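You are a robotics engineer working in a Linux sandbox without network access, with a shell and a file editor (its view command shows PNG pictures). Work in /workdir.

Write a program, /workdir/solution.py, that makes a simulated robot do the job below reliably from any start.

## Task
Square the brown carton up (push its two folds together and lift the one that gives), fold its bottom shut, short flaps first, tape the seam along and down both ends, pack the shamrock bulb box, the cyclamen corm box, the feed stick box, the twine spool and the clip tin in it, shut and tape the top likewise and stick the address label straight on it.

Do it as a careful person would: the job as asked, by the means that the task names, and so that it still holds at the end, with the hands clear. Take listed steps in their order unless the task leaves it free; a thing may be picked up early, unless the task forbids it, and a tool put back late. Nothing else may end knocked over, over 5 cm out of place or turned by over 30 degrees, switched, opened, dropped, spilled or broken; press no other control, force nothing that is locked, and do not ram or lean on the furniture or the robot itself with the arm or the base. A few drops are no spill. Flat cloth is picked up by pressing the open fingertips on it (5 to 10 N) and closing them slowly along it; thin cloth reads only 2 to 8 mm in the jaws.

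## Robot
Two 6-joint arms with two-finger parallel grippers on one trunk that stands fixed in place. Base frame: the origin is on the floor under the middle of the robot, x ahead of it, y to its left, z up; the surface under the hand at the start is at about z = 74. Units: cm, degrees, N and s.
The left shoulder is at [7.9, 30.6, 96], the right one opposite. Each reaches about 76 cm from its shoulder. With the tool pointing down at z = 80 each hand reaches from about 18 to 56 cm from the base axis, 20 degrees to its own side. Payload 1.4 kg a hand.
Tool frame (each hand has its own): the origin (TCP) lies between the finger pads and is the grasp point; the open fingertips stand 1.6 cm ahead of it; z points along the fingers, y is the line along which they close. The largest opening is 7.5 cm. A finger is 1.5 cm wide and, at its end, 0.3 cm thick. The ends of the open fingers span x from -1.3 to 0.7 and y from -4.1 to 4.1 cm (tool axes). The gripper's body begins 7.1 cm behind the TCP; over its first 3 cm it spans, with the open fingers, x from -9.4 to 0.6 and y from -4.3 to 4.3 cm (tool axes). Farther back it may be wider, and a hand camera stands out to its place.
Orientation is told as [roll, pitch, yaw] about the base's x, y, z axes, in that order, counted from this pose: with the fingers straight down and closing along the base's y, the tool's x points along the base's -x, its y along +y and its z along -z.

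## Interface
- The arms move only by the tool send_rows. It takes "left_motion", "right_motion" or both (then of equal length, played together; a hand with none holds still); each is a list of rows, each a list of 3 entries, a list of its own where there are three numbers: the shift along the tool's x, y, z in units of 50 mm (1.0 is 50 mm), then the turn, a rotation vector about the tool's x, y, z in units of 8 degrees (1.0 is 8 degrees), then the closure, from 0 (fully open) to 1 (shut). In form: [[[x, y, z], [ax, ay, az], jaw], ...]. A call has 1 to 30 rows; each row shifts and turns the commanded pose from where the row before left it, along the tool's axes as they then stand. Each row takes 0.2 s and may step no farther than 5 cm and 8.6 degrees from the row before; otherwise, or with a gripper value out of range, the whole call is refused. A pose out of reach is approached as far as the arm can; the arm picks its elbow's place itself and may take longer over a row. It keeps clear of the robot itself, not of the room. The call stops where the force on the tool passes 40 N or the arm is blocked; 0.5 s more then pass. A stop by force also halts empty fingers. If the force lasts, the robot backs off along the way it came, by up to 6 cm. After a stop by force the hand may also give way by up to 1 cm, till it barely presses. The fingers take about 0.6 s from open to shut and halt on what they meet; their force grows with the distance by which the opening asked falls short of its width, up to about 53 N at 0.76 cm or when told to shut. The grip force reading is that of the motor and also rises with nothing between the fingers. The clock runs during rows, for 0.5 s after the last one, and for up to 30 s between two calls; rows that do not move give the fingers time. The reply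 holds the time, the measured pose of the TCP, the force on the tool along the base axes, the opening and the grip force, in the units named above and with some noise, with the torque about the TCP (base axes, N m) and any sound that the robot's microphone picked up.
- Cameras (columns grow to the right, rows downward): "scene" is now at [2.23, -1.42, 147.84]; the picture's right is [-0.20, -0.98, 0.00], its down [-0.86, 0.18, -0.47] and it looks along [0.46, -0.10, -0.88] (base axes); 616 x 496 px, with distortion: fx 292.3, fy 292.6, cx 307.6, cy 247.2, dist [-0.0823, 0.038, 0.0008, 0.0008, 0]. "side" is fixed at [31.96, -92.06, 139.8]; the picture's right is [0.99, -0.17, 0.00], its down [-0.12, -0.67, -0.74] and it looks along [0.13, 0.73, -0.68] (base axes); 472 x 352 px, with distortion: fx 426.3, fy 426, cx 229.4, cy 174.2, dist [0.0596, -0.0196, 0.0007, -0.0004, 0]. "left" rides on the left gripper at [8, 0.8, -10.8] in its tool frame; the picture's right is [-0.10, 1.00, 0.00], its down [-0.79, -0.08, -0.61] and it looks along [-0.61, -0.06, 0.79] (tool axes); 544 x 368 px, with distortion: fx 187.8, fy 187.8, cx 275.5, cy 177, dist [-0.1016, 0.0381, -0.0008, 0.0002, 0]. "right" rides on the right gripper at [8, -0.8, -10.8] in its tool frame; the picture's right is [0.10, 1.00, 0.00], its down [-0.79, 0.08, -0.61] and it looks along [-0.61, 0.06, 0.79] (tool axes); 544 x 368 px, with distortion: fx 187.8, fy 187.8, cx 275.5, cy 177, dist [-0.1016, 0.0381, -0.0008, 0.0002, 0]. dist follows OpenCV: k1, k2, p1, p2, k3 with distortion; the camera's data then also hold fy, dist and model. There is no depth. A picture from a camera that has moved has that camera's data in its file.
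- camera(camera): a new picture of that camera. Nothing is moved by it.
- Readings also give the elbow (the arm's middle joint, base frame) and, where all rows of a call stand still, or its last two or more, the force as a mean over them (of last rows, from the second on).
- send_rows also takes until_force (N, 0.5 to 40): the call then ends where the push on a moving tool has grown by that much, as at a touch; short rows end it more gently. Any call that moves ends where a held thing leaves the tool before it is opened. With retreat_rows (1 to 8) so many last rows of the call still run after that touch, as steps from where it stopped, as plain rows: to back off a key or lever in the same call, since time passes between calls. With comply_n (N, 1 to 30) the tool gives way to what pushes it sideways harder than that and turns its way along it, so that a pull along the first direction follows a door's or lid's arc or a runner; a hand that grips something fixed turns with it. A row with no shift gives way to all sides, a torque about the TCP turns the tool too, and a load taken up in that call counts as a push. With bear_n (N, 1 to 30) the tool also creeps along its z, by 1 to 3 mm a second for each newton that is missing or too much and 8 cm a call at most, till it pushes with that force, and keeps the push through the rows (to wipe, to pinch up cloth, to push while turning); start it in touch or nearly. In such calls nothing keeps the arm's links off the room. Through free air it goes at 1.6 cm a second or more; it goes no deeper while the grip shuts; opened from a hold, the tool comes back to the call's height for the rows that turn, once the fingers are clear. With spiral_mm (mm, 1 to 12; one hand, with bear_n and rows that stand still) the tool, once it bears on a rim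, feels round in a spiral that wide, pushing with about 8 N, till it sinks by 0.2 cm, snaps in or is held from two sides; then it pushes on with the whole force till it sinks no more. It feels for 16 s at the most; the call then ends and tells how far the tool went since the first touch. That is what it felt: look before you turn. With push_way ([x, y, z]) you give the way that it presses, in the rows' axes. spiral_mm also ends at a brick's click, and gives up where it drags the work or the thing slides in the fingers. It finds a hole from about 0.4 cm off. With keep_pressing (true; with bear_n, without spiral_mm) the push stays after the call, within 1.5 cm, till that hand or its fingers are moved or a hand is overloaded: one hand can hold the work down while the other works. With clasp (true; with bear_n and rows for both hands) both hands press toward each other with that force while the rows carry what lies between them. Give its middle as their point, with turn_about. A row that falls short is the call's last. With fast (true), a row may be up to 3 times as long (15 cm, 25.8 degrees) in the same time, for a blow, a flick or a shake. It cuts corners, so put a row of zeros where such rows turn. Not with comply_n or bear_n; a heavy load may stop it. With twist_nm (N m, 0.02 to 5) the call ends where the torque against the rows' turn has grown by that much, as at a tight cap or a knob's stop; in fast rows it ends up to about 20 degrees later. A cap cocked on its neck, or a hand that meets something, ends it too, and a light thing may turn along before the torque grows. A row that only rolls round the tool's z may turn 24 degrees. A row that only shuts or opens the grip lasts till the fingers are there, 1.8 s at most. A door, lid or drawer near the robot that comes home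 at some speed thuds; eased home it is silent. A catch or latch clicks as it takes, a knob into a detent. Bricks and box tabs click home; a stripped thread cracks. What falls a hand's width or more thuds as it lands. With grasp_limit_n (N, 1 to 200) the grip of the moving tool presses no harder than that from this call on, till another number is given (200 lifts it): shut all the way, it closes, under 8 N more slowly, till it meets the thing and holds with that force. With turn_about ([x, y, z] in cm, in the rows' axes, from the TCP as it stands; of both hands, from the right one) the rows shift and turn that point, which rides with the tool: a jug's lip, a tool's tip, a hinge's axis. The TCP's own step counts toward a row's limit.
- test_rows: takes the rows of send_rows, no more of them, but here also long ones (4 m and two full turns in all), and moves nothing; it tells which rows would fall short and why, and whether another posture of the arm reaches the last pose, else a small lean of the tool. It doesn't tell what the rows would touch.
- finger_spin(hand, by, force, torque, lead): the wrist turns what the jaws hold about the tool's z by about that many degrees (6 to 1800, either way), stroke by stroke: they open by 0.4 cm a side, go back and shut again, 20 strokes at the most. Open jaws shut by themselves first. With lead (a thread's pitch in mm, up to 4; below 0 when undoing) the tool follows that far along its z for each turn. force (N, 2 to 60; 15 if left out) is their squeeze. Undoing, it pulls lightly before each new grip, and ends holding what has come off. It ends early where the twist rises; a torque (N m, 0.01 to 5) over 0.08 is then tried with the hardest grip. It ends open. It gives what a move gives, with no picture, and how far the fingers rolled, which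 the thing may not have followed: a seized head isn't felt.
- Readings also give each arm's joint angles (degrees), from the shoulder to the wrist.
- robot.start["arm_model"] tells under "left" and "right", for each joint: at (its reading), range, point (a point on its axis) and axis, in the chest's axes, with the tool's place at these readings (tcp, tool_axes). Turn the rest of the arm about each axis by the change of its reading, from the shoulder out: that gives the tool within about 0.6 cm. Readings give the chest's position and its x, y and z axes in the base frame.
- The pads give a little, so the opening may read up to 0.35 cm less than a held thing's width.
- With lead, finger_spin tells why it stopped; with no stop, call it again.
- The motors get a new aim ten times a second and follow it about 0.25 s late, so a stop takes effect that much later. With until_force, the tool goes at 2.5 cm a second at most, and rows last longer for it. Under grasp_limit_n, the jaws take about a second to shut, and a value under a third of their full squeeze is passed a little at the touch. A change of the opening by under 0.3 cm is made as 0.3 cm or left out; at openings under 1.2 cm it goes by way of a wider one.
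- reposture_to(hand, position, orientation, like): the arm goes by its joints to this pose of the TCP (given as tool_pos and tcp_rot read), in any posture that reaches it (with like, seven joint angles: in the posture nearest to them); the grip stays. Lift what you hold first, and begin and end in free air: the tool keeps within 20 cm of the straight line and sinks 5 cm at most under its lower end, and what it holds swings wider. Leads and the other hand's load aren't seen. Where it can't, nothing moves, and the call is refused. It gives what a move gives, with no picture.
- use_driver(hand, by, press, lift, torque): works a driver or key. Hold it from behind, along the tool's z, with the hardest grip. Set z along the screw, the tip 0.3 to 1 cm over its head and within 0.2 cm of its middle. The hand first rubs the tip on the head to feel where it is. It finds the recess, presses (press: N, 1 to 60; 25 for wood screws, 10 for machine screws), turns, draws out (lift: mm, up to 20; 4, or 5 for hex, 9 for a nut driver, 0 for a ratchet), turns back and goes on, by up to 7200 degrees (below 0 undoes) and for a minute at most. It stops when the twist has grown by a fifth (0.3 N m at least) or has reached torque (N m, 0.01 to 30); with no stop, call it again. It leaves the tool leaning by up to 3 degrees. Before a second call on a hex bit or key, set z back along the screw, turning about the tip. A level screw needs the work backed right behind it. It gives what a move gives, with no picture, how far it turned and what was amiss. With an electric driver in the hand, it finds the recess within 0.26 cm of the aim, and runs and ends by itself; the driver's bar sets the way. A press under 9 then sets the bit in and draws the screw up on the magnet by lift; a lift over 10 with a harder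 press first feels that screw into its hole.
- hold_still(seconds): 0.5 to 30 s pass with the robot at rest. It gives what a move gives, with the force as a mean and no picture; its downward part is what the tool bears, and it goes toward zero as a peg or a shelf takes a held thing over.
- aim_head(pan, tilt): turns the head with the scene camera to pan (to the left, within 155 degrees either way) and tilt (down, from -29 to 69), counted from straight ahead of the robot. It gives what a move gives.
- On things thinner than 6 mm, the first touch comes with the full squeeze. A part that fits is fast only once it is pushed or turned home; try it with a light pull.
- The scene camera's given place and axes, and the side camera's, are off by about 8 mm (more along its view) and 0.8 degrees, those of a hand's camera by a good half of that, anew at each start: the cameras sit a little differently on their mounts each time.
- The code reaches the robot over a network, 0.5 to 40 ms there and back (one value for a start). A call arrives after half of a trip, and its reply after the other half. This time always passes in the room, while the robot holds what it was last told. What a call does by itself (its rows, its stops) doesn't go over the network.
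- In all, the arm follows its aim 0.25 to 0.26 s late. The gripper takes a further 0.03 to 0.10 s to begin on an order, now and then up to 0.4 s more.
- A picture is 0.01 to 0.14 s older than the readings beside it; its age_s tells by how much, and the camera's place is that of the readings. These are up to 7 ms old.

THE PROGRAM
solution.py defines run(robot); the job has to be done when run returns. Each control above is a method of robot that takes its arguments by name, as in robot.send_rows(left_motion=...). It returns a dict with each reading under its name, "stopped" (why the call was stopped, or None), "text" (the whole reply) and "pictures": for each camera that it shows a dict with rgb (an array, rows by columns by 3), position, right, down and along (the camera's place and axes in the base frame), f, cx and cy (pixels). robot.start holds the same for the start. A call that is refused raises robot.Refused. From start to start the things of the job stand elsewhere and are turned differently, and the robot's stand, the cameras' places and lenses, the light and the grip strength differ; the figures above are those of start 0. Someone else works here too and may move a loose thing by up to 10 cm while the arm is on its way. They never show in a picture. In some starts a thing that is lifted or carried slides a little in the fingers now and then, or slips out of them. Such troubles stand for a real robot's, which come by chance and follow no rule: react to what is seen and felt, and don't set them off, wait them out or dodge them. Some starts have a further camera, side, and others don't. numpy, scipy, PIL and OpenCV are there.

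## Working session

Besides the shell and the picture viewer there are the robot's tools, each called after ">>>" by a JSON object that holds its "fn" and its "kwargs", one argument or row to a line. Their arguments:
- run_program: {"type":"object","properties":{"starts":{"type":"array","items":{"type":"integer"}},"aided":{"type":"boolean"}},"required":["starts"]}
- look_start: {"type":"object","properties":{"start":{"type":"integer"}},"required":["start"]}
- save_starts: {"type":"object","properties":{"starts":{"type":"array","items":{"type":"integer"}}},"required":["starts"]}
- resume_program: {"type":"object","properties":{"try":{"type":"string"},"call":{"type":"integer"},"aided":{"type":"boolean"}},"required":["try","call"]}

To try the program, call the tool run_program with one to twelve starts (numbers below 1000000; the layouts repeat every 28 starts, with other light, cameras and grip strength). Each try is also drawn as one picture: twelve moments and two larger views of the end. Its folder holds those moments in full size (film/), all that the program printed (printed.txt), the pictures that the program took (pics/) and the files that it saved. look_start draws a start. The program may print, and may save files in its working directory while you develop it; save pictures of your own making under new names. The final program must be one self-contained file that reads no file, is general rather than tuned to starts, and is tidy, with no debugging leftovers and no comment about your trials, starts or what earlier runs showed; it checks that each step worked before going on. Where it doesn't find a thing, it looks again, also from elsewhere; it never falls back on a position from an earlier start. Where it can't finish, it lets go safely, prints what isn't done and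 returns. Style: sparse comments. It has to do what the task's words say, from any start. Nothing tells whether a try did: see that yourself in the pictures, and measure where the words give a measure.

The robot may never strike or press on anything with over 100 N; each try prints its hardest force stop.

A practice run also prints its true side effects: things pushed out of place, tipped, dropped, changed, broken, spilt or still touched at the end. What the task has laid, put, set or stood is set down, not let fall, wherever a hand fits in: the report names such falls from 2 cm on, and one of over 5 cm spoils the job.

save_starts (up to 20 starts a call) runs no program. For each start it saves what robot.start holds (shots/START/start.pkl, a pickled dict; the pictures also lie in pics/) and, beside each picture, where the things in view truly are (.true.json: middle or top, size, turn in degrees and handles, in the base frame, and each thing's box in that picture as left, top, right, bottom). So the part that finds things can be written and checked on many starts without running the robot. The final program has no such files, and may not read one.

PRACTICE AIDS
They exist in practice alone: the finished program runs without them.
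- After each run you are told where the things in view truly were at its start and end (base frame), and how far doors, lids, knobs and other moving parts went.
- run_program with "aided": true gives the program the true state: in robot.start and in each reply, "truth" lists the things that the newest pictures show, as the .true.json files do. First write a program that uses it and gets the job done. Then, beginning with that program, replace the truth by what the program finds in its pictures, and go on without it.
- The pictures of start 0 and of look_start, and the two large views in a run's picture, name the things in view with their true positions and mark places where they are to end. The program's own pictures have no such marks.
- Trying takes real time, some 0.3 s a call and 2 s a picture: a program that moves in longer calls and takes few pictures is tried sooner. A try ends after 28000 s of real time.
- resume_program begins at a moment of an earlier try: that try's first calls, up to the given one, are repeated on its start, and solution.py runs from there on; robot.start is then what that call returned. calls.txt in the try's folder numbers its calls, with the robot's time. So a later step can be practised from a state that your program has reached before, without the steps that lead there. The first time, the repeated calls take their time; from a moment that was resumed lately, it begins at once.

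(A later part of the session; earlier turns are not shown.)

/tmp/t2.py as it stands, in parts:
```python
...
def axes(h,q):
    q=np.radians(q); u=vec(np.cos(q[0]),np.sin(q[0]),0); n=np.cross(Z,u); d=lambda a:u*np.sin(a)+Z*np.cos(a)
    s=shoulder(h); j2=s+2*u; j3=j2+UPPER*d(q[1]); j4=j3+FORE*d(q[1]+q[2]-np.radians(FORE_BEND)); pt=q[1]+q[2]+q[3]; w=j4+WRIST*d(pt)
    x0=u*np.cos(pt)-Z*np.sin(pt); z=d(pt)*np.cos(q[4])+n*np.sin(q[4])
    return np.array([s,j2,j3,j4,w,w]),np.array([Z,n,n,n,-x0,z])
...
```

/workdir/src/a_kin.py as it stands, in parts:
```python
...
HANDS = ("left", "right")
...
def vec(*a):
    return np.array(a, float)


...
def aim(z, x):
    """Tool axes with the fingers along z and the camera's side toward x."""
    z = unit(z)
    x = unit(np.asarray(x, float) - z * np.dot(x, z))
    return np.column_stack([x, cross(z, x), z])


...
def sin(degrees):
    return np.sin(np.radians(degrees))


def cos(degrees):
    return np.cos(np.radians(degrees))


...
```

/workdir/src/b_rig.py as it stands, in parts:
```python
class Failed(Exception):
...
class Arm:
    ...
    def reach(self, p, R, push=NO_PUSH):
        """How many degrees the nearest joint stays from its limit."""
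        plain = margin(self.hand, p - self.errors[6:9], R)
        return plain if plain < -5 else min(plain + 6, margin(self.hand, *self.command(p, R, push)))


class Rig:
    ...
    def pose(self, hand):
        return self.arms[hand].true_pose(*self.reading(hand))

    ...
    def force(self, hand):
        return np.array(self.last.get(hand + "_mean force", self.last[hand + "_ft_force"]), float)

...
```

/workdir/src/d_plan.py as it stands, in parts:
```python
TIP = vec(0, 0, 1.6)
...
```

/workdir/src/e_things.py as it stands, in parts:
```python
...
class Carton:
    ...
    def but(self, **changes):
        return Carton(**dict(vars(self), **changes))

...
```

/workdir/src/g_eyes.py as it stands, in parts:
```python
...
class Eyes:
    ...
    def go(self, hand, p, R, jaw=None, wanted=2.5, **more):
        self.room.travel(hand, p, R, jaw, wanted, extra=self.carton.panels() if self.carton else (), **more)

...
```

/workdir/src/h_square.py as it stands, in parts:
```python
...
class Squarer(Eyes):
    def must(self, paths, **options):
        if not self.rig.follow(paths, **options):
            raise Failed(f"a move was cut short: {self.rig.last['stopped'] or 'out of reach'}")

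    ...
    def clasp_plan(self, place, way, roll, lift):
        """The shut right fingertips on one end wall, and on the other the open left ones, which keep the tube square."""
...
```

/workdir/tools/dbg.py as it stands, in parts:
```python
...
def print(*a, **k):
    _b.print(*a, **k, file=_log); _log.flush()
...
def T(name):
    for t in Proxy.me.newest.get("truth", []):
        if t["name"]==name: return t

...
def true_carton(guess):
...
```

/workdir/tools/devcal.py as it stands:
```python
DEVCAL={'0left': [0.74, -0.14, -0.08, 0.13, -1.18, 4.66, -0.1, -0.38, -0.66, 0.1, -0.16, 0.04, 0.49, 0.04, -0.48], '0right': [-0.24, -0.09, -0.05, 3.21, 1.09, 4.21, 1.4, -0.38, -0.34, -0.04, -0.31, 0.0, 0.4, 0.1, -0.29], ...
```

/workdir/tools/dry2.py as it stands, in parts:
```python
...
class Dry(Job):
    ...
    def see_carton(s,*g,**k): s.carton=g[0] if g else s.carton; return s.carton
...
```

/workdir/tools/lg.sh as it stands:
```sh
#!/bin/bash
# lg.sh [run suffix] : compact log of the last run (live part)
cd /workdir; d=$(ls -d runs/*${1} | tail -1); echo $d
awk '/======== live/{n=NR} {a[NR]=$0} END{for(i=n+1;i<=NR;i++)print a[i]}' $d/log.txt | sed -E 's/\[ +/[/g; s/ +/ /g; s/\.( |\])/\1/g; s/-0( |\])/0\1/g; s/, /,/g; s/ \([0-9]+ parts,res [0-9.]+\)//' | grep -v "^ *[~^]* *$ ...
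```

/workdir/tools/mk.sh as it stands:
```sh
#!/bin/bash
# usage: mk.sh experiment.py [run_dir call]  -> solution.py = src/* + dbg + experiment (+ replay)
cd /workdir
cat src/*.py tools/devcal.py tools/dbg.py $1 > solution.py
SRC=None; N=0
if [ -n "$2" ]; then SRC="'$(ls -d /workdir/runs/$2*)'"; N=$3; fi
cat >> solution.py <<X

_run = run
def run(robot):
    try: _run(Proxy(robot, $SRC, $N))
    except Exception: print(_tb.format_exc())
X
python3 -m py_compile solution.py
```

>>> {"fn": "resume_program", "kwargs": {
  "try": "084_start4",
  "call": 47,
  "aided": true
}}

```text
start 4: the program ran to its end; ended at 641 s after 246 calls; force stops 0; side effects: none; picture: runs/088_start4/film.png
truly, at the start (base frame, cm): brown carton middle [49.5, -6.5, 74.2], turned -90.0 degrees; shamrock bulb box middle [50.2, 33.1, 76.0], turned 86.0 degrees; brown carton inside top [45.0, -6.5, 82.8], turned -90.0 degrees; cyclamen corm box middle [58.4, 27.0, 76.0], turned 121.0 degrees; feed stick box middle [41.2, 25.3, 75.2], turned 130.0 degrees; twine spool middle [69.4, 27.5, 75.9], turned 145.0 degrees; clip tin middle [39.6, 13.8, 75.5], turned -174.0 degrees; address label middle [59.0, 14.0, 81.5], turned -90.0 degrees; brown carton front bottom flap middle [40.1, -6.5, 74.2], turned to 0.0 degrees (shut 90.0, open 0.0); brown carton left bottom flap middle [40.5, -3.0, 74.9], turned to 0.0 degrees (shut 90.0, open 0.0); brown carton back bottom flap middle [40.1, -23.5, 75.2], turned to 0.0 degrees (shut 90.0, open 0.0); brown carton left wall middle [49.5, -3.0, 74.9], turned to 2.0 degrees (shut 90.0, open 0.0); brown carton right bottom flap middle [40.5, -27.0, 74.5], turned to -0.0 degrees (shut 90.0, open 0.0); brown carton back wall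 middle [49.5, -23.5, 75.2], turned to 178.0 degrees (shut 90.0, open 0.0); spider plantlet middle [49.9, 73.3, 79.8], turned 90.0 degrees; brown carton right wall middle [49.5, -27.0, 74.5], turned to 2.0 degrees (shut 90.0, open 0.0)
truly, at the end (base frame, cm): brown carton middle [45.0, -6.4, 74.2], turned -86.0 degrees; shamrock bulb box middle [50.2, 33.1, 76.0], turned 86.0 degrees; brown carton inside top [40.6, -6.7, 82.8], turned -86.0 degrees; cyclamen corm box middle [58.4, 27.0, 76.0], turned 121.0 degrees; feed stick box middle [41.2, 25.3, 75.2], turned 130.0 degrees; twine spool middle [69.4, 27.5, 75.9], turned 145.0 degrees; clip tin middle [39.6, 13.8, 75.5], turned -174.0 degrees; address label middle [59.0, 14.0, 81.5], turned -90.0 degrees; brown carton back wall middle [46.1, -23.4, 75.2], turned to 178.0 degrees (shut 90.0, open 0.0); brown carton right wall middle [46.3, -26.9, 74.5], turned to 2.0 degrees (shut 90.0, open 0.0); brown carton back top flap middle [55.5, -22.8, 75.2], turned to 0.0 degrees (shut 90.0, open 0.0); brown carton back bottom flap middle [36.7, -24.0, 75.2], turned to 0.0 degrees (shut 90.0, open 0.0); brown carton left wall middle [44.8, -2.9, 74.9], turned to 2.0 degrees (shut 90.0, open 0.0); brown carton front top flap middle [54.4, -5.8, 74.2], turned to 0.0 degrees (shut 90.0, open 0.0); brown carton front bottom flap middle [35.7, -7.0, 74.2], turned to 0.0 degrees (shut 90.0, open 0.0); brown carton right top flap middle [55.3, -26.3, 74.5], turned to -0.0 degrees (shut 90.0, open 0.0)
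truly, parts that move: brown carton front bottom flap turns from 90 (shut) to 0 (open) degrees: 0 at the start, 0 to 0 on the way, 0 at the end; brown carton left bottom flap turns from 90 (shut) to 0 (open) degrees: 0 at the start, 0 to 0.4 on the way, 0.3 at the end; brown carton back bottom flap turns from 90 (shut) to 0 (open) degrees: 0 at the start, 0 to 0 on the way, 0 at the end; brown carton left wall turns from 90 (shut) to 0 (open) degrees: 2 at the start, 2 to 2 on the way, 2 at the end; brown carton right bottom flap turns from 90 (shut) to 0 (open) degrees: -0 at the start, -0 to -0 on the way, -0 at the end; brown carton back wall turns from 90 (shut) to 0 (open) degrees: 178 at the start, 178 to 178 on the way, 178 at the end; brown carton right wall turns from 90 (shut) to 0 (open) degrees: 2 at the start, 2 to 2 on the way, 2 at the end; brown carton left top flap turns from 90 (shut) to 0 (open) degrees: 0 at the start, 0 to 0 on the way, 0 at the end
```

```bash
cd /workdir; W=200 tools/lg.sh | grep -v "^#" | cut -c1-170 | head -50
```

```text
runs/088_start4
=== STEP 1 squaring the carton at call 47 clock 106 cpu 1
@ jaw1 th0 ph0 n[0 0 1] m33 Fz11: back 0.9/1.4 F3 fwd 0.3/1.0 F5 side 0.7/1.1 F8 side 0.2/0.7 F9
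@ jaw1 th10 ph180 n[-0.17 0 0.98] m28 Fz11: back 1.3/1.7 F4 fwd 0.3/1.0 F4 side 0.4/0.7 F4 side 0.0/0.5 F5
@ jaw1 th20 ph180 n[-0.34 0 0.94] m33 Fz8: back 1.3/1.5 F4 fwd 0.5/1.1 F4 side 0.5/0.8 F2 side 0.3/0.7 F8
@ jaw1 th30 ph180 n[-0.5 0 0.87] m29 Fz10: back 1.3/1.6 F4 fwd 0.2/0.8 F6 side 0.5/0.8 F5 side 0.2/0.6 F4
@ jaw1 th40 ph180 n[-0.64 0 0.77] m34 Fz11: back 1.7/1.9 F4 fwd 1.7/2.1 F1 side 1.7/1.9 F3 side 0.9/1.2 F3
@ jaw1 th50 ph180 n[-0.77 0 0.64] m39 Fz20: back 0.6/1.0 F7 fwd 0.0/0.6 F3 side 0.0/0.6 F2 side 0.0/0.9 F8
@ jaw1 th10 ph135 n[-0.12 0.12 0.98] m23 Fz8: back 0.9/1.4 F5 fwd 0.3/1.0 F6 side 0.4/0.8 F3 side 0.1/0.7 F4
@ jaw1 th20 ph135 n[-0.24 0.24 0.94] m28 Fz10: back 1.2/1.4 F5 fwd 0.3/0.9 F7 side 0.5/0.7 F5 side 0.1/0.5 F2
@ jaw1 th30 ph135 n[-0.35 0.35 0.87] m39 Fz11: back 1.1/1.5 F4 fwd 0.5/1.0 F4 side 0.9/1.1 F5 side 0.1/0.5 F4
@ jaw1 th40 ph135 n[-0.45 0.45 0.77] m35 Fz10: back 1.3/1.7 F4 fwd 0.5/1.0 F5 side 0.9/1.1 F5 side 0.1/0.4 F7
@ jaw1 th50 ph135 n[-0.54 0.54 0.64] m28 Fz15: back 1.3/1.8 F5 fwd 0.0/0.8 F3 side 1.8/2.0 F6 side 0.0/1.2 F7
@ jaw1 th10 ph90 n[0 0.17 0.98] m39 Fz10: back 0.8/1.3 F4 fwd 0.1/0.7 F6 side 0.2/0.7 F7 side 0.0/0.7 F4
@ jaw1 th20 ph90 n[0 0.34 0.94] m56 Fz10: back 1.0/1.3 F3 fwd 0.4/1.0 F5 side 0.4/0.9 F6 side 0.0/0.6 F5
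@ jaw1 th30 ph90 n[0 0.5 0.87] m66 Fz8: back 1.0/1.3 F7 fwd 0.3/0.8 F5 side 0.3/0.7 F3 side 0.0/0.6 F2
@ jaw1 th40 ph90 n[0 0.64 0.77] m58 Fz11: back 1.4/1.7 F4 fwd 0.8/1.2 F4 side 0.3/0.8 F6 side 0.0/0.7 F1
@ jaw1 th50 ph90 n[0 0.77 0.64] m50 Fz11: back 0.1/2.0 F2 fwd 0.0/2.1 F1 side 0.0/2.8 F3 side 0.1/3.0 F3
@ jaw1 th10 ph45 n[0.12 0.12 0.98] m45 Fz8: back 0.8/1.2 F4 fwd 0.0/0.5 F5 side 0.6/0.9 F4 side 0.0/0.7 F4
@ jaw1 th20 ph45 n[0.24 0.24 0.94] m66 Fz11: back 1.1/1.5 F1 fwd 0.1/0.6 F5 side 0.4/0.7 F4 side 0.0/0.7 F3
@ jaw1 th30 ph45 n[0.35 0.35 0.87] m64 Fz8: back 1.4/1.8 F4 fwd 0.8/1.2 F5 side 0.6/0.9 F4 side 0.0/0.7 F5
@ jaw1 th40 ph45 n[0.45 0.45 0.77] m50 Fz10: back 1.3/1.5 F5 fwd 1.0/1.5 F5 side 0.1/0.8 F6 side 0.0/0.7 F4
@ jaw1 th50 ph45 n[0.54 0.54 0.64] m40 Fz10: back 0.0/2.0 F3 fwd 0.0/2.3 F2 side 0.0/2.5 F2 side 0.0/3.5 F2
@ jaw1 th10 ph0 n[0.17 0 0.98] m43 Fz8: back 1.0/1.4 F4 fwd 0.2/0.8 F5 side 1.3/1.7 F5 side 0.1/0.8 F6
@ jaw1 th20 ph0 n[0.34 0 0.94] m56 Fz10: back 1.0/1.4 F5 fwd 0.2/0.9 F5 side 0.9/1.2 F5 side 0.0/0.7 F5
@ jaw1 th30 ph0 n[0.5 0 0.87] m63 Fz10: back 0.9/1.3 F4 fwd 0.2/0.8 F4 side 0.5/1.0 F4 side 0.0/0.7 F6
@ jaw1 th40 ph0 n[0.64 0 0.77] m54 Fz9: back 1.1/1.5 F4 fwd 0.3/0.9 F4 side 0.7/1.0 F5 side 0.1/0.7 F4
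@ jaw1 th50 ph0 n[0.77 0 0.64] m44 Fz11: back 0.0/2.4 F1 fwd 0.0/2.9 F0 side 0.0/3.8 F2 side 0.0/6.0 F-2
@ jaw0.25 th0 ph0 n[0 0 1] m40 Fz8: back 0.9/1.2 F4 fwd 0.2/0.9 F5 side 1.4/1.7 F8 side 1.1/1.7 F4
@ jaw0.25 th10 ph180 n[-0.17 0 0.98] m27 Fz9: back 0.8/1.2 F4 fwd 0.1/0.6 F6 side 1.4/1.8 F4 side 0.7/1.4 F4
@ jaw0.25 th20 ph180 n[-0.34 0 0.94] m32 Fz10: back 1.1/1.5 F4 fwd 0.5/1.1 F5 side 1.5/1.8 F4 side 0.6/1.1 F5
@ jaw0.25 th30 ph180 n[-0.5 0 0.87] m38 Fz9: back 1.1/1.5 F4 fwd 0.4/1.1 F4 side 1.5/1.7 F7 side 0.8/1.1 F5
@ jaw0.25 th40 ph180 n[-0.64 0 0.77] m35 Fz10: back 1.0/1.3 F6 fwd 0.3/0.9 F5 side 0.9/1.3 F7 side 0.9/1.1 F1
@ jaw0.25 th10 ph0 n[0.17 0 0.98] m37 Fz10: back 1.4/1.8 F3 fwd 0.8/1.5 F3 side 1.7/2.0 F3 side 1.1/2.0 F3
@ jaw0.25 th20 ph0 n[0.34 0 0.94] m32 Fz10: back 1.4/1.7 F2 fwd 0.4/1.2 F4 side 2.0/2.1 F7 side 1.1/1.6 F6
@ jaw0.25 th30 ph0 n[0.5 0 0.87] m26 Fz10: back 1.4/1.7 F4 fwd 0.8/1.4 F2 side 1.7/2.0 F3 side 1.2/1.7 F3
@ jaw0.25 th40 ph0 n[0.64 0 0.77] m40 Fz10: back 1.3/1.5 F4 fwd 0.7/1.4 F3 side 1.3/1.7 F4 side 0.8/1.5 F4
Traceback (most recent call last):
 File "solution.py",line 2179,in run
 try: _run(Proxy(robot,'/workdir/runs/084_start4',47))
 File "solution.py",line 2150,in run
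 step()
 File "solution.py",line 2174,in _open
 raise Failed('end')
<run_path>.Failed: end
```

```bash
cd /workdir; cp exp/job.py exp/x2.py; cat >> exp/x2.py <<'E'
_carry=Squarer.carry
def _c(self,place,way,roll=0,lift=1.2):
    if not roll: return _carry(self,place,way,roll,lift)
    rig,room=self.rig,self.room; S=dict(left=1,right=-1); J=dict(left=.25,right=1)
    def walls(): return np.array([T('brown carton'+w)['centre'][2] if T('brown carton'+w) else np.nan for w in (' left wall',' right wall')])
    def tips(): return np.array([(p+R@TIP)[2] for p,R in map(rig.pose,HANDS)])
    for F,b,jr in [(8.5,4.3,1),(8.5,4.3,1),(15,4.3,1),(15,4.3,1),(5,4.3,1),(8.5,0,1),(8.5,0,1),(15,0,1),(8.5,0,.8),(15,0,.8),(8.5,4.3,1),(20,2,1)]:
        states,poses=self.clasp_plan(place,way,0,lift); ex=states[0].axes[:,0]; J['right']=jr
        P={h:(poses[h][1][0]+Z*(b-4.3),poses[h][1][1]) for h in HANDS}
        for h in HANDS: self.go(h,P[h][0]-ex*S[h]*3,P[h][1],J[h],1)
        self.must({h:[P[h]]+[(None,None,None,(ex*S[h]*F*k/4,TIP)) for k in range(1,5)] for h in HANDS},step=.7)
        a=tips()-walls(); out=f"@ F{F} b{b} n{[(rig.pose(h)[1].T@ex*S[h]).round(2).tolist() for h in HANDS]}"
        self.must({h:[(P[h][0]+Z*3,),()] for h in HANDS},step=.5); out+=f" up{(tips()-walls()-a).round(1)} Fy{[round(rig.force(h)[1]) for h in HANDS]}"
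        self.must({h:[(P[h][0]+Z*3+X*3,),(P[h][0]+Z*3-X*3,),(P[h][0]+Z*3,)] for h in HANDS},step=.7); out+=f" sway{(tips()-walls()-a).round(1)}"
        self.must({h:[(P[h][0]-Z*2.5,),()] for h in HANDS},step=.5); out+=f" push{(tips()-walls()-a).round(1)} Fz{[round(rig.force(h)[2]) for h in HANDS]}"
        self.must({h:[(P[h][0],)]+[(None,None,None,(ex*S[h]*F*k/4,TIP)) for k in (3,2,1,0)]+[(P[h][0]-ex*S[h]*3,)] for h in HANDS},step=.7)
        print(out); self.see_carton()
    raise Failed('end')
Squarer.carry=_c
E
tools/mk.sh exp/x2.py 085 102
```

```text
(no output)
```

>>> {"fn": "resume_program", "kwargs": {
  "try": "085_start4",
  "call": 102,
  "aided": true
}}

```text
start 4: the program ran to its end; ended at 328 s after 28 calls; force stops 0; side effects: parcel right is still touched; picture: runs/089_start4/film.png
truly, at the start (base frame, cm): brown carton middle [49.5, -6.5, 74.2], turned -90.0 degrees; shamrock bulb box middle [50.2, 33.1, 76.0], turned 86.0 degrees; brown carton inside top [45.0, -6.5, 82.8], turned -90.0 degrees; cyclamen corm box middle [58.4, 27.0, 76.0], turned 121.0 degrees; feed stick box middle [41.2, 25.3, 75.2], turned 130.0 degrees; twine spool middle [69.4, 27.5, 75.9], turned 145.0 degrees; clip tin middle [39.6, 13.8, 75.5], turned -174.0 degrees; address label middle [59.0, 14.0, 81.5], turned -90.0 degrees; brown carton front bottom flap middle [40.1, -6.5, 74.2], turned to 0.0 degrees (shut 90.0, open 0.0); brown carton left bottom flap middle [40.5, -3.0, 74.9], turned to 0.0 degrees (shut 90.0, open 0.0); brown carton back bottom flap middle [40.1, -23.5, 75.2], turned to 0.0 degrees (shut 90.0, open 0.0); brown carton left wall middle [49.5, -3.0, 74.9], turned to 2.0 degrees (shut 90.0, open 0.0); brown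 carton right bottom flap middle [40.5, -27.0, 74.5], turned to -0.0 degrees (shut 90.0, open 0.0); brown carton back wall middle [49.5, -23.5, 75.2], turned to 178.0 degrees (shut 90.0, open 0.0); spider plantlet middle [49.9, 73.3, 79.8], turned 90.0 degrees; brown carton right wall middle [49.5, -27.0, 74.5], turned to 2.0 degrees (shut 90.0, open 0.0)
truly, at the end (base frame, cm): brown carton middle [47.1, -27.0, 74.2], turned -90.0 degrees; shamrock bulb box middle [50.2, 33.1, 76.0], turned 86.0 degrees; cyclamen corm box middle [58.4, 27.0, 76.0], turned 121.0 degrees; feed stick box middle [41.2, 25.3, 75.2], turned 130.0 degrees; twine spool middle [69.4, 27.5, 75.9], turned 145.0 degrees; clip tin middle [33.6, 18.4, 75.5], turned 6.0 degrees; address label middle [59.0, 14.0, 81.5], turned -90.0 degrees; brown carton right wall middle [47.1, -34.9, 81.8], turned to 120.2 degrees (shut 90.0, open 0.0); brown carton right bottom flap middle [38.1, -34.9, 81.8], turned to -0.0 degrees (shut 90.0, open 0.0); brown carton right top flap middle [56.1, -34.9, 81.8], turned to -0.0 degrees (shut 90.0, open 0.0); brown carton left wall middle [47.1, -10.6, 81.6], turned to 120.2 degrees (shut 90.0, open 0.0); brown carton left bottom flap middle [38.1, -10.6, 81.6], turned to -0.1 degrees (shut 90.0, open 0.0); brown carton left top flap middle [56.1, -10.6, 81.7], turned to 1.0 degrees (shut 90.0, open 0.0); brown carton back wall middle [47.1, -18.5, 89.2], turned to 59.8 degrees (shut 90.0, open 0.0); brown carton back bottom flap middle [37.7, -18.5, 89.2], turned to 0.1 degrees (shut 90.0, open 0.0); brown carton back top flap middle [56.5, -18.5, 89.2], turned to 0.1 degrees (shut 90.0, open 0.0)
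truly, parts that move: brown carton front bottom flap turns from 90 (shut) to 0 (open) degrees: 0 at the start, 0 to 0 on the way, 0 at the end; brown carton left bottom flap turns from 90 (shut) to 0 (open) degrees: 0 at the start, -0.1 to 0 on the way, -0.1 at the end; brown carton back bottom flap turns from 90 (shut) to 0 (open) degrees: 0 at the start, 0 to 0.1 on the way, 0.1 at the end; brown carton left wall turns from 90 (shut) to 0 (open) degrees: 2 at the start, 2 to 135 on the way, 120.2 at the end; brown carton right bottom flap turns from 90 (shut) to 0 (open) degrees: -0 at the start, -0 to -0 on the way, -0 at the end; brown carton back wall turns from 90 (shut) to 0 (open) degrees: 178 at the start, 45 to 178 on the way, 59.8 at the end; brown carton right wall turns from 90 (shut) to 0 (open) degrees: 2 at the start, 2 to 135 on the way, 120.2 at the end; brown carton left top flap turns from 90 (shut) to 0 (open) degrees: 1.3 at the start, 1 to 1.3 on the way, 1 at the end
```

```bash
cd /workdir; W=220 tools/lg.sh | grep -v "^#\|^ carton" | cut -c1-200 | head -30
```

```text
runs/089_start4
@ F8.5 b4.3 n[[0.01,0.0,1.0],[-0.33,0.33,0.89]] up[0.1 2.6] Fy[8,-7] sway[0 3.2] push[-0.2 -2.1] Fz[8,1]
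@ F8.5 b4.3 n[[0.11,0.02,0.99],[-0.45,0.28,0.85]] up[0.1 2.8] Fy[8,-9] sway[0.1 3.1] push[-0.2 -2.2] Fz[5,0]
@ F15 b4.3 n[[0.06,0.0,1.0],[-0.21,0.34,0.91]] up[0.1 2.7] Fy[14,-12] sway[-0.2 4.3] push[-3.1 2.5] Fz[0,5]
Traceback (most recent call last):
 File "solution.py",line 2174,in run
 try: _run(Proxy(robot,'/workdir/runs/085_start4',102))
 File "solution.py",line 2150,in run
 step()
 File "solution.py",line 1874,in fold_bottom
 self.stand(BOTTOM_UP)
 File "solution.py",line 1870,in stand
 self.carry(spot,roll_way(spot),roll,2)
 File "solution.py",line 2168,in _c
 print(out); self.see_carton()
 File "solution.py",line 2108,in _w
 r=old(self,*a,**k); after(self,r,*a,**k); return r
 File "solution.py",line 1103,in see_carton
 raise Failed("the carton does not stand as it should")
<run_path>.Failed: the carton does not stand as it should
```

```bash
cd /workdir; cp exp/job.py exp/x2.py; cat >> exp/x2.py <<'E'
_carry=Squarer.carry
def _c(self,place,way,roll=0,lift=1.2):
    if not roll: return _carry(self,place,way,roll,lift)
    rig,room=self.rig,self.room; S=dict(left=1,right=-1); J=dict(left=.25,right=1)
    def tips(): return np.array([(p+R@TIP)[2] for p,R in map(rig.pose,HANDS)])
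    A=((-.89,.38,.25),(.3,.9,-.2)); B=((-.76,.38,.52),(-.2,.6,-.8)); C=((-.92,.3,.27),(-.3,-.1,-.9)); D=((-.85,.1,.52),(-.5,0,-.85)); E=((-.82,.57,0.05),(.57,.82,0))
    for F,b,h,O,jr in [(8.5,-2.4,-2,B,1),(8.5,-4.3,0,B,1),(8.5,-2.4,-2,A,1),(4,-2.4,-2,A,1),(8.5,-2.4,2,A,1),(8.5,0,0,A,1),(8.5,-2.4,-2,C,1),(8.5,-2.4,-2,D,1),(8.5,-2.4,-2,E,1),(8.5,-2.4,0,D,.5),(8.5,-2.4,0,E,.5),(8.5,-2.4,-2,A,.85),(14,-2.4,0,E,.5),(14,-2.4,-2,B,1)]:
        c=true_carton(self.carton).but(shear=90.); self.carton=c; ex=c.axes[:,0]; J['right']=jr
        Rs=dict(left=aim(ex*cos(8)+c.axes[:,2]*sin(8),c.axes[:,2]),right=aim(c.axes@O[0],c.axes@O[1]))
        P={k:(c.middle+c.axes@vec(-S[k]*12.5,b,h)-Rs[k]@TIP,Rs[k]) for k in HANDS}
        for k in HANDS: self.go(k,P[k][0]-ex*S[k]*2.5,P[k][1],J[k],1)
        self.must({h:[P[h]]+[(None,None,None,(ex*S[h]*F*k/3,TIP)) for k in range(1,4)] for h in HANDS},step=.7)
        a=tips(); out=f"@ F{F} b{b} h{h} j{jr} n{[(rig.pose(h)[1].T@ex*S[h]).round(2).tolist() for h in HANDS]} m{rig.arms['right'].reach(*P['right']):.0f}"
        self.must({h:[(P[h][0]-Z*2,),()] for h in HANDS},step=.5); out+=f" push{(tips()-a).round(1)} Fy{[round(rig.force(h)[1]) for h in HANDS]} Fz{[round(rig.force(h)[2]) for h in HANDS]}"
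        self.must({h:[(P[h][0]-Z*.7,)]+[(None,None,None,(ex*S[h]*F*k/3,TIP)) for k in (2,1,0)]+[(P[h][0]-ex*S[h]*2.5,)] for h in HANDS},step=.7)
        print(out)
    raise Failed('end')
Squarer.carry=_c
E
tools/mk.sh exp/x2.py 085 102
```

```text
(no output)
```

>>> {"fn": "resume_program", "kwargs": {
  "try": "085_start4",
  "call": 102,
  "aided": true
}}

```text
start 4: the program ran to its end; ended at 436 s after 71 calls; force stops 0; side effects: none; picture: runs/090_start4/film.png
truly, at the start (base frame, cm): brown carton middle [49.5, -6.5, 74.2], turned -90.0 degrees; shamrock bulb box middle [50.2, 33.1, 76.0], turned 86.0 degrees; brown carton inside top [45.0, -6.5, 82.8], turned -90.0 degrees; cyclamen corm box middle [58.4, 27.0, 76.0], turned 121.0 degrees; feed stick box middle [41.2, 25.3, 75.2], turned 130.0 degrees; twine spool middle [69.4, 27.5, 75.9], turned 145.0 degrees; clip tin middle [39.6, 13.8, 75.5], turned -174.0 degrees; address label middle [59.0, 14.0, 81.5], turned -90.0 degrees; brown carton front bottom flap middle [40.1, -6.5, 74.2], turned to 0.0 degrees (shut 90.0, open 0.0); brown carton left bottom flap middle [40.5, -3.0, 74.9], turned to 0.0 degrees (shut 90.0, open 0.0); brown carton back bottom flap middle [40.1, -23.5, 75.2], turned to 0.0 degrees (shut 90.0, open 0.0); brown carton left wall middle [49.5, -3.0, 74.9], turned to 2.0 degrees (shut 90.0, open 0.0); brown carton right bottom flap middle [40.5, -27.0, 74.5], turned to -0.0 degrees (shut 90.0, open 0.0); brown carton back wall middle [49.5, -23.5, 75.2], turned to 178.0 degrees (shut 90.0, open 0.0); spider plantlet middle [49.9, 73.3, 79.8], turned 90.0 degrees; brown carton right wall middle [49.5, -27.0, 74.5], turned to 2.0 degrees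 (shut 90.0, open 0.0)
truly, at the end (base frame, cm): brown carton middle [48.5, -7.5, 74.2], turned -84.0 degrees; shamrock bulb box middle [50.2, 33.1, 76.0], turned 86.0 degrees; brown carton inside top [44.1, -8.0, 82.8], turned -84.0 degrees; cyclamen corm box middle [58.4, 27.0, 76.0], turned 121.0 degrees; feed stick box middle [41.2, 25.3, 75.2], turned 130.0 degrees; twine spool middle [69.4, 27.5, 75.9], turned 145.0 degrees; clip tin middle [33.6, 18.4, 75.5], turned 6.0 degrees; address label middle [59.0, 14.0, 81.5], turned -90.0 degrees; brown carton left wall middle [47.3, 3.6, 82.8], turned to 83.1 degrees (shut 90.0, open 0.0); brown carton right wall middle [49.9, -20.7, 82.8], turned to 83.1 degrees (shut 90.0, open 0.0); brown carton left bottom flap middle [38.4, 2.6, 82.8], turned to 0.0 degrees (shut 90.0, open 0.0); brown carton right bottom flap middle [40.9, -21.6, 82.8], turned to -0.0 degrees (shut 90.0, open 0.0); brown carton right top flap middle [58.8, -19.7, 82.8], turned to -0.0 degrees (shut 90.0, open 0.0); brown carton left top flap middle [56.3, 4.4, 82.8], turned to 1.2 degrees (shut 90.0, open 0.0); brown carton back wall middle [48.7, -9.5, 91.4], turned to 96.9 degrees (shut 90.0, open 0.0); brown carton back bottom flap middle [39.4, -10.5, 91.4], turned to 0.1 degrees (shut 90.0, open 0.0)
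truly, parts that move: brown carton front bottom flap turns from 90 (shut) to 0 (open) degrees: 0 at the start, 0 to 0.3 on the way, 0.2 at the end; brown carton left bottom flap turns from 90 (shut) to 0 (open) degrees: 0 at the start, 0 to 0 on the way, 0 at the end; brown carton back bottom flap turns from 90 (shut) to 0 (open) degrees: 0 at the start, 0 to 0.1 on the way, 0.1 at the end; brown carton left wall turns from 90 (shut) to 0 (open) degrees: 2 at the start, 2 to 88.1 on the way, 83.1 at the end; brown carton right bottom flap turns from 90 (shut) to 0 (open) degrees: -0 at the start, -0 to -0 on the way, -0 at the end; brown carton back wall turns from 90 (shut) to 0 (open) degrees: 178 at the start, 91.9 to 178 on the way, 96.9 at the end; brown carton right wall turns from 90 (shut) to 0 (open) degrees: 2 at the start, 2 to 88.1 on the way, 83.1 at the end; brown carton left top flap turns from 90 (shut) to 0 (open) degrees: 1.3 at the start, 1.2 to 1.3 on the way, 1.2 at the end
```

```bash
cd /workdir; W=220 tools/lg.sh | grep -v "^#\|^ carton" | cut -c1-200 | head -30
```

```text
runs/090_start4
@ F8.5 b-2.4 h-2 j1 n[[-0.1,0.08,0.99],[0.23,0.6,0.77]] m23 push[-0.2 -1.6] Fy[9,-6] Fz[4,2]
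@ F8.5 b-4.3 h0 j1 n[[-0.11,0.04,0.99],[0.22,0.6,0.77]] m25 push[-0.1 -1.4] Fy[9,-8] Fz[6,2]
@ F8.5 b-2.4 h-2 j1 n[[-0.1,0.07,0.99],[-0.33,0.31,0.89]] m21 push[-0.6 -1.1] Fy[3,-3] Fz[3,-1]
@ F4 b-2.4 h-2 j1 n[[-0.1,0.08,0.99],[-0.33,0.31,0.89]] m21 push[-0.2 -1.5] Fy[4,-4] Fz[4,0]
@ F8.5 b-2.4 h2 j1 n[[-0.11,0.05,0.99],[-0.32,0.31,0.89]] m21 push[-0.2 -1.5] Fy[9,-8] Fz[4,0]
@ F8.5 b0 h0 j1 n[[-0.04,0.1,0.99],[-0.28,0.28,0.92]] m19 push[-0.2 -1.1] Fy[3,-2] Fz[4,2]
@ F8.5 b-2.4 h-2 j1 n[[-0.04,0.12,0.99],[0.32,0.25,0.91]] m-4 push[-0.5 -1.4] Fy[1,-1] Fz[1,-1]
@ F8.5 b-2.4 h-2 j1 n[[-0.08,0.14,0.99],[0.53,0.13,0.84]] m4 push[-0.1 -0.2] Fy[10,-8] Fz[2,4]
@ F8.5 b-2.4 h-2 j1 n[[-0.07,0.13,0.99],[-0.59,0.1,0.8]] m-2 push[-0.1 -1.4] Fy[10,-9] Fz[6,1]
@ F8.5 b-2.4 h0 j0.5 n[[-0.09,0.12,0.99],[0.54,0.11,0.83]] m5 push[-0.1 -0.3] Fy[11,-8] Fz[6,3]
@ F8.5 b-2.4 h0 j0.5 n[[-0.09,0.12,0.99],[-0.58,0.1,0.81]] m-6 push[-0.1 -1.6] Fy[9,-8] Fz[4,1]
@ F8.5 b-2.4 h-2 j0.85 n[[-0.05,0.12,0.99],[-0.3,0.28,0.91]] m21 push[-0.8 -1.6] Fy[1,-1] Fz[1,0]
@ F14 b-2.4 h0 j0.5 n[[-0.08,0.1,0.99],[-0.54,0.05,0.84]] m7 push[0 -1.5] Fy[15,-14] Fz[4,2]
@ F14 b-2.4 h-2 j1 n[[-0.07,0.12,0.99],[0.22,0.6,0.77]] m26 push[-0.1 -1 ] Fy[13,-12] Fz[5,2]
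Traceback (most recent call last):
 File "solution.py",line 2173,in run
 try: _run(Proxy(robot,'/workdir/runs/085_start4',102))
 File "solution.py",line 2150,in run
 step()
 File "solution.py",line 1874,in fold_bottom
 self.stand(BOTTOM_UP)
 File "solution.py",line 1870,in stand
 self.carry(spot,roll_way(spot),roll,2)
 File "solution.py",line 2168,in _c
 raise Failed('end')
<run_path>.Failed: end
```

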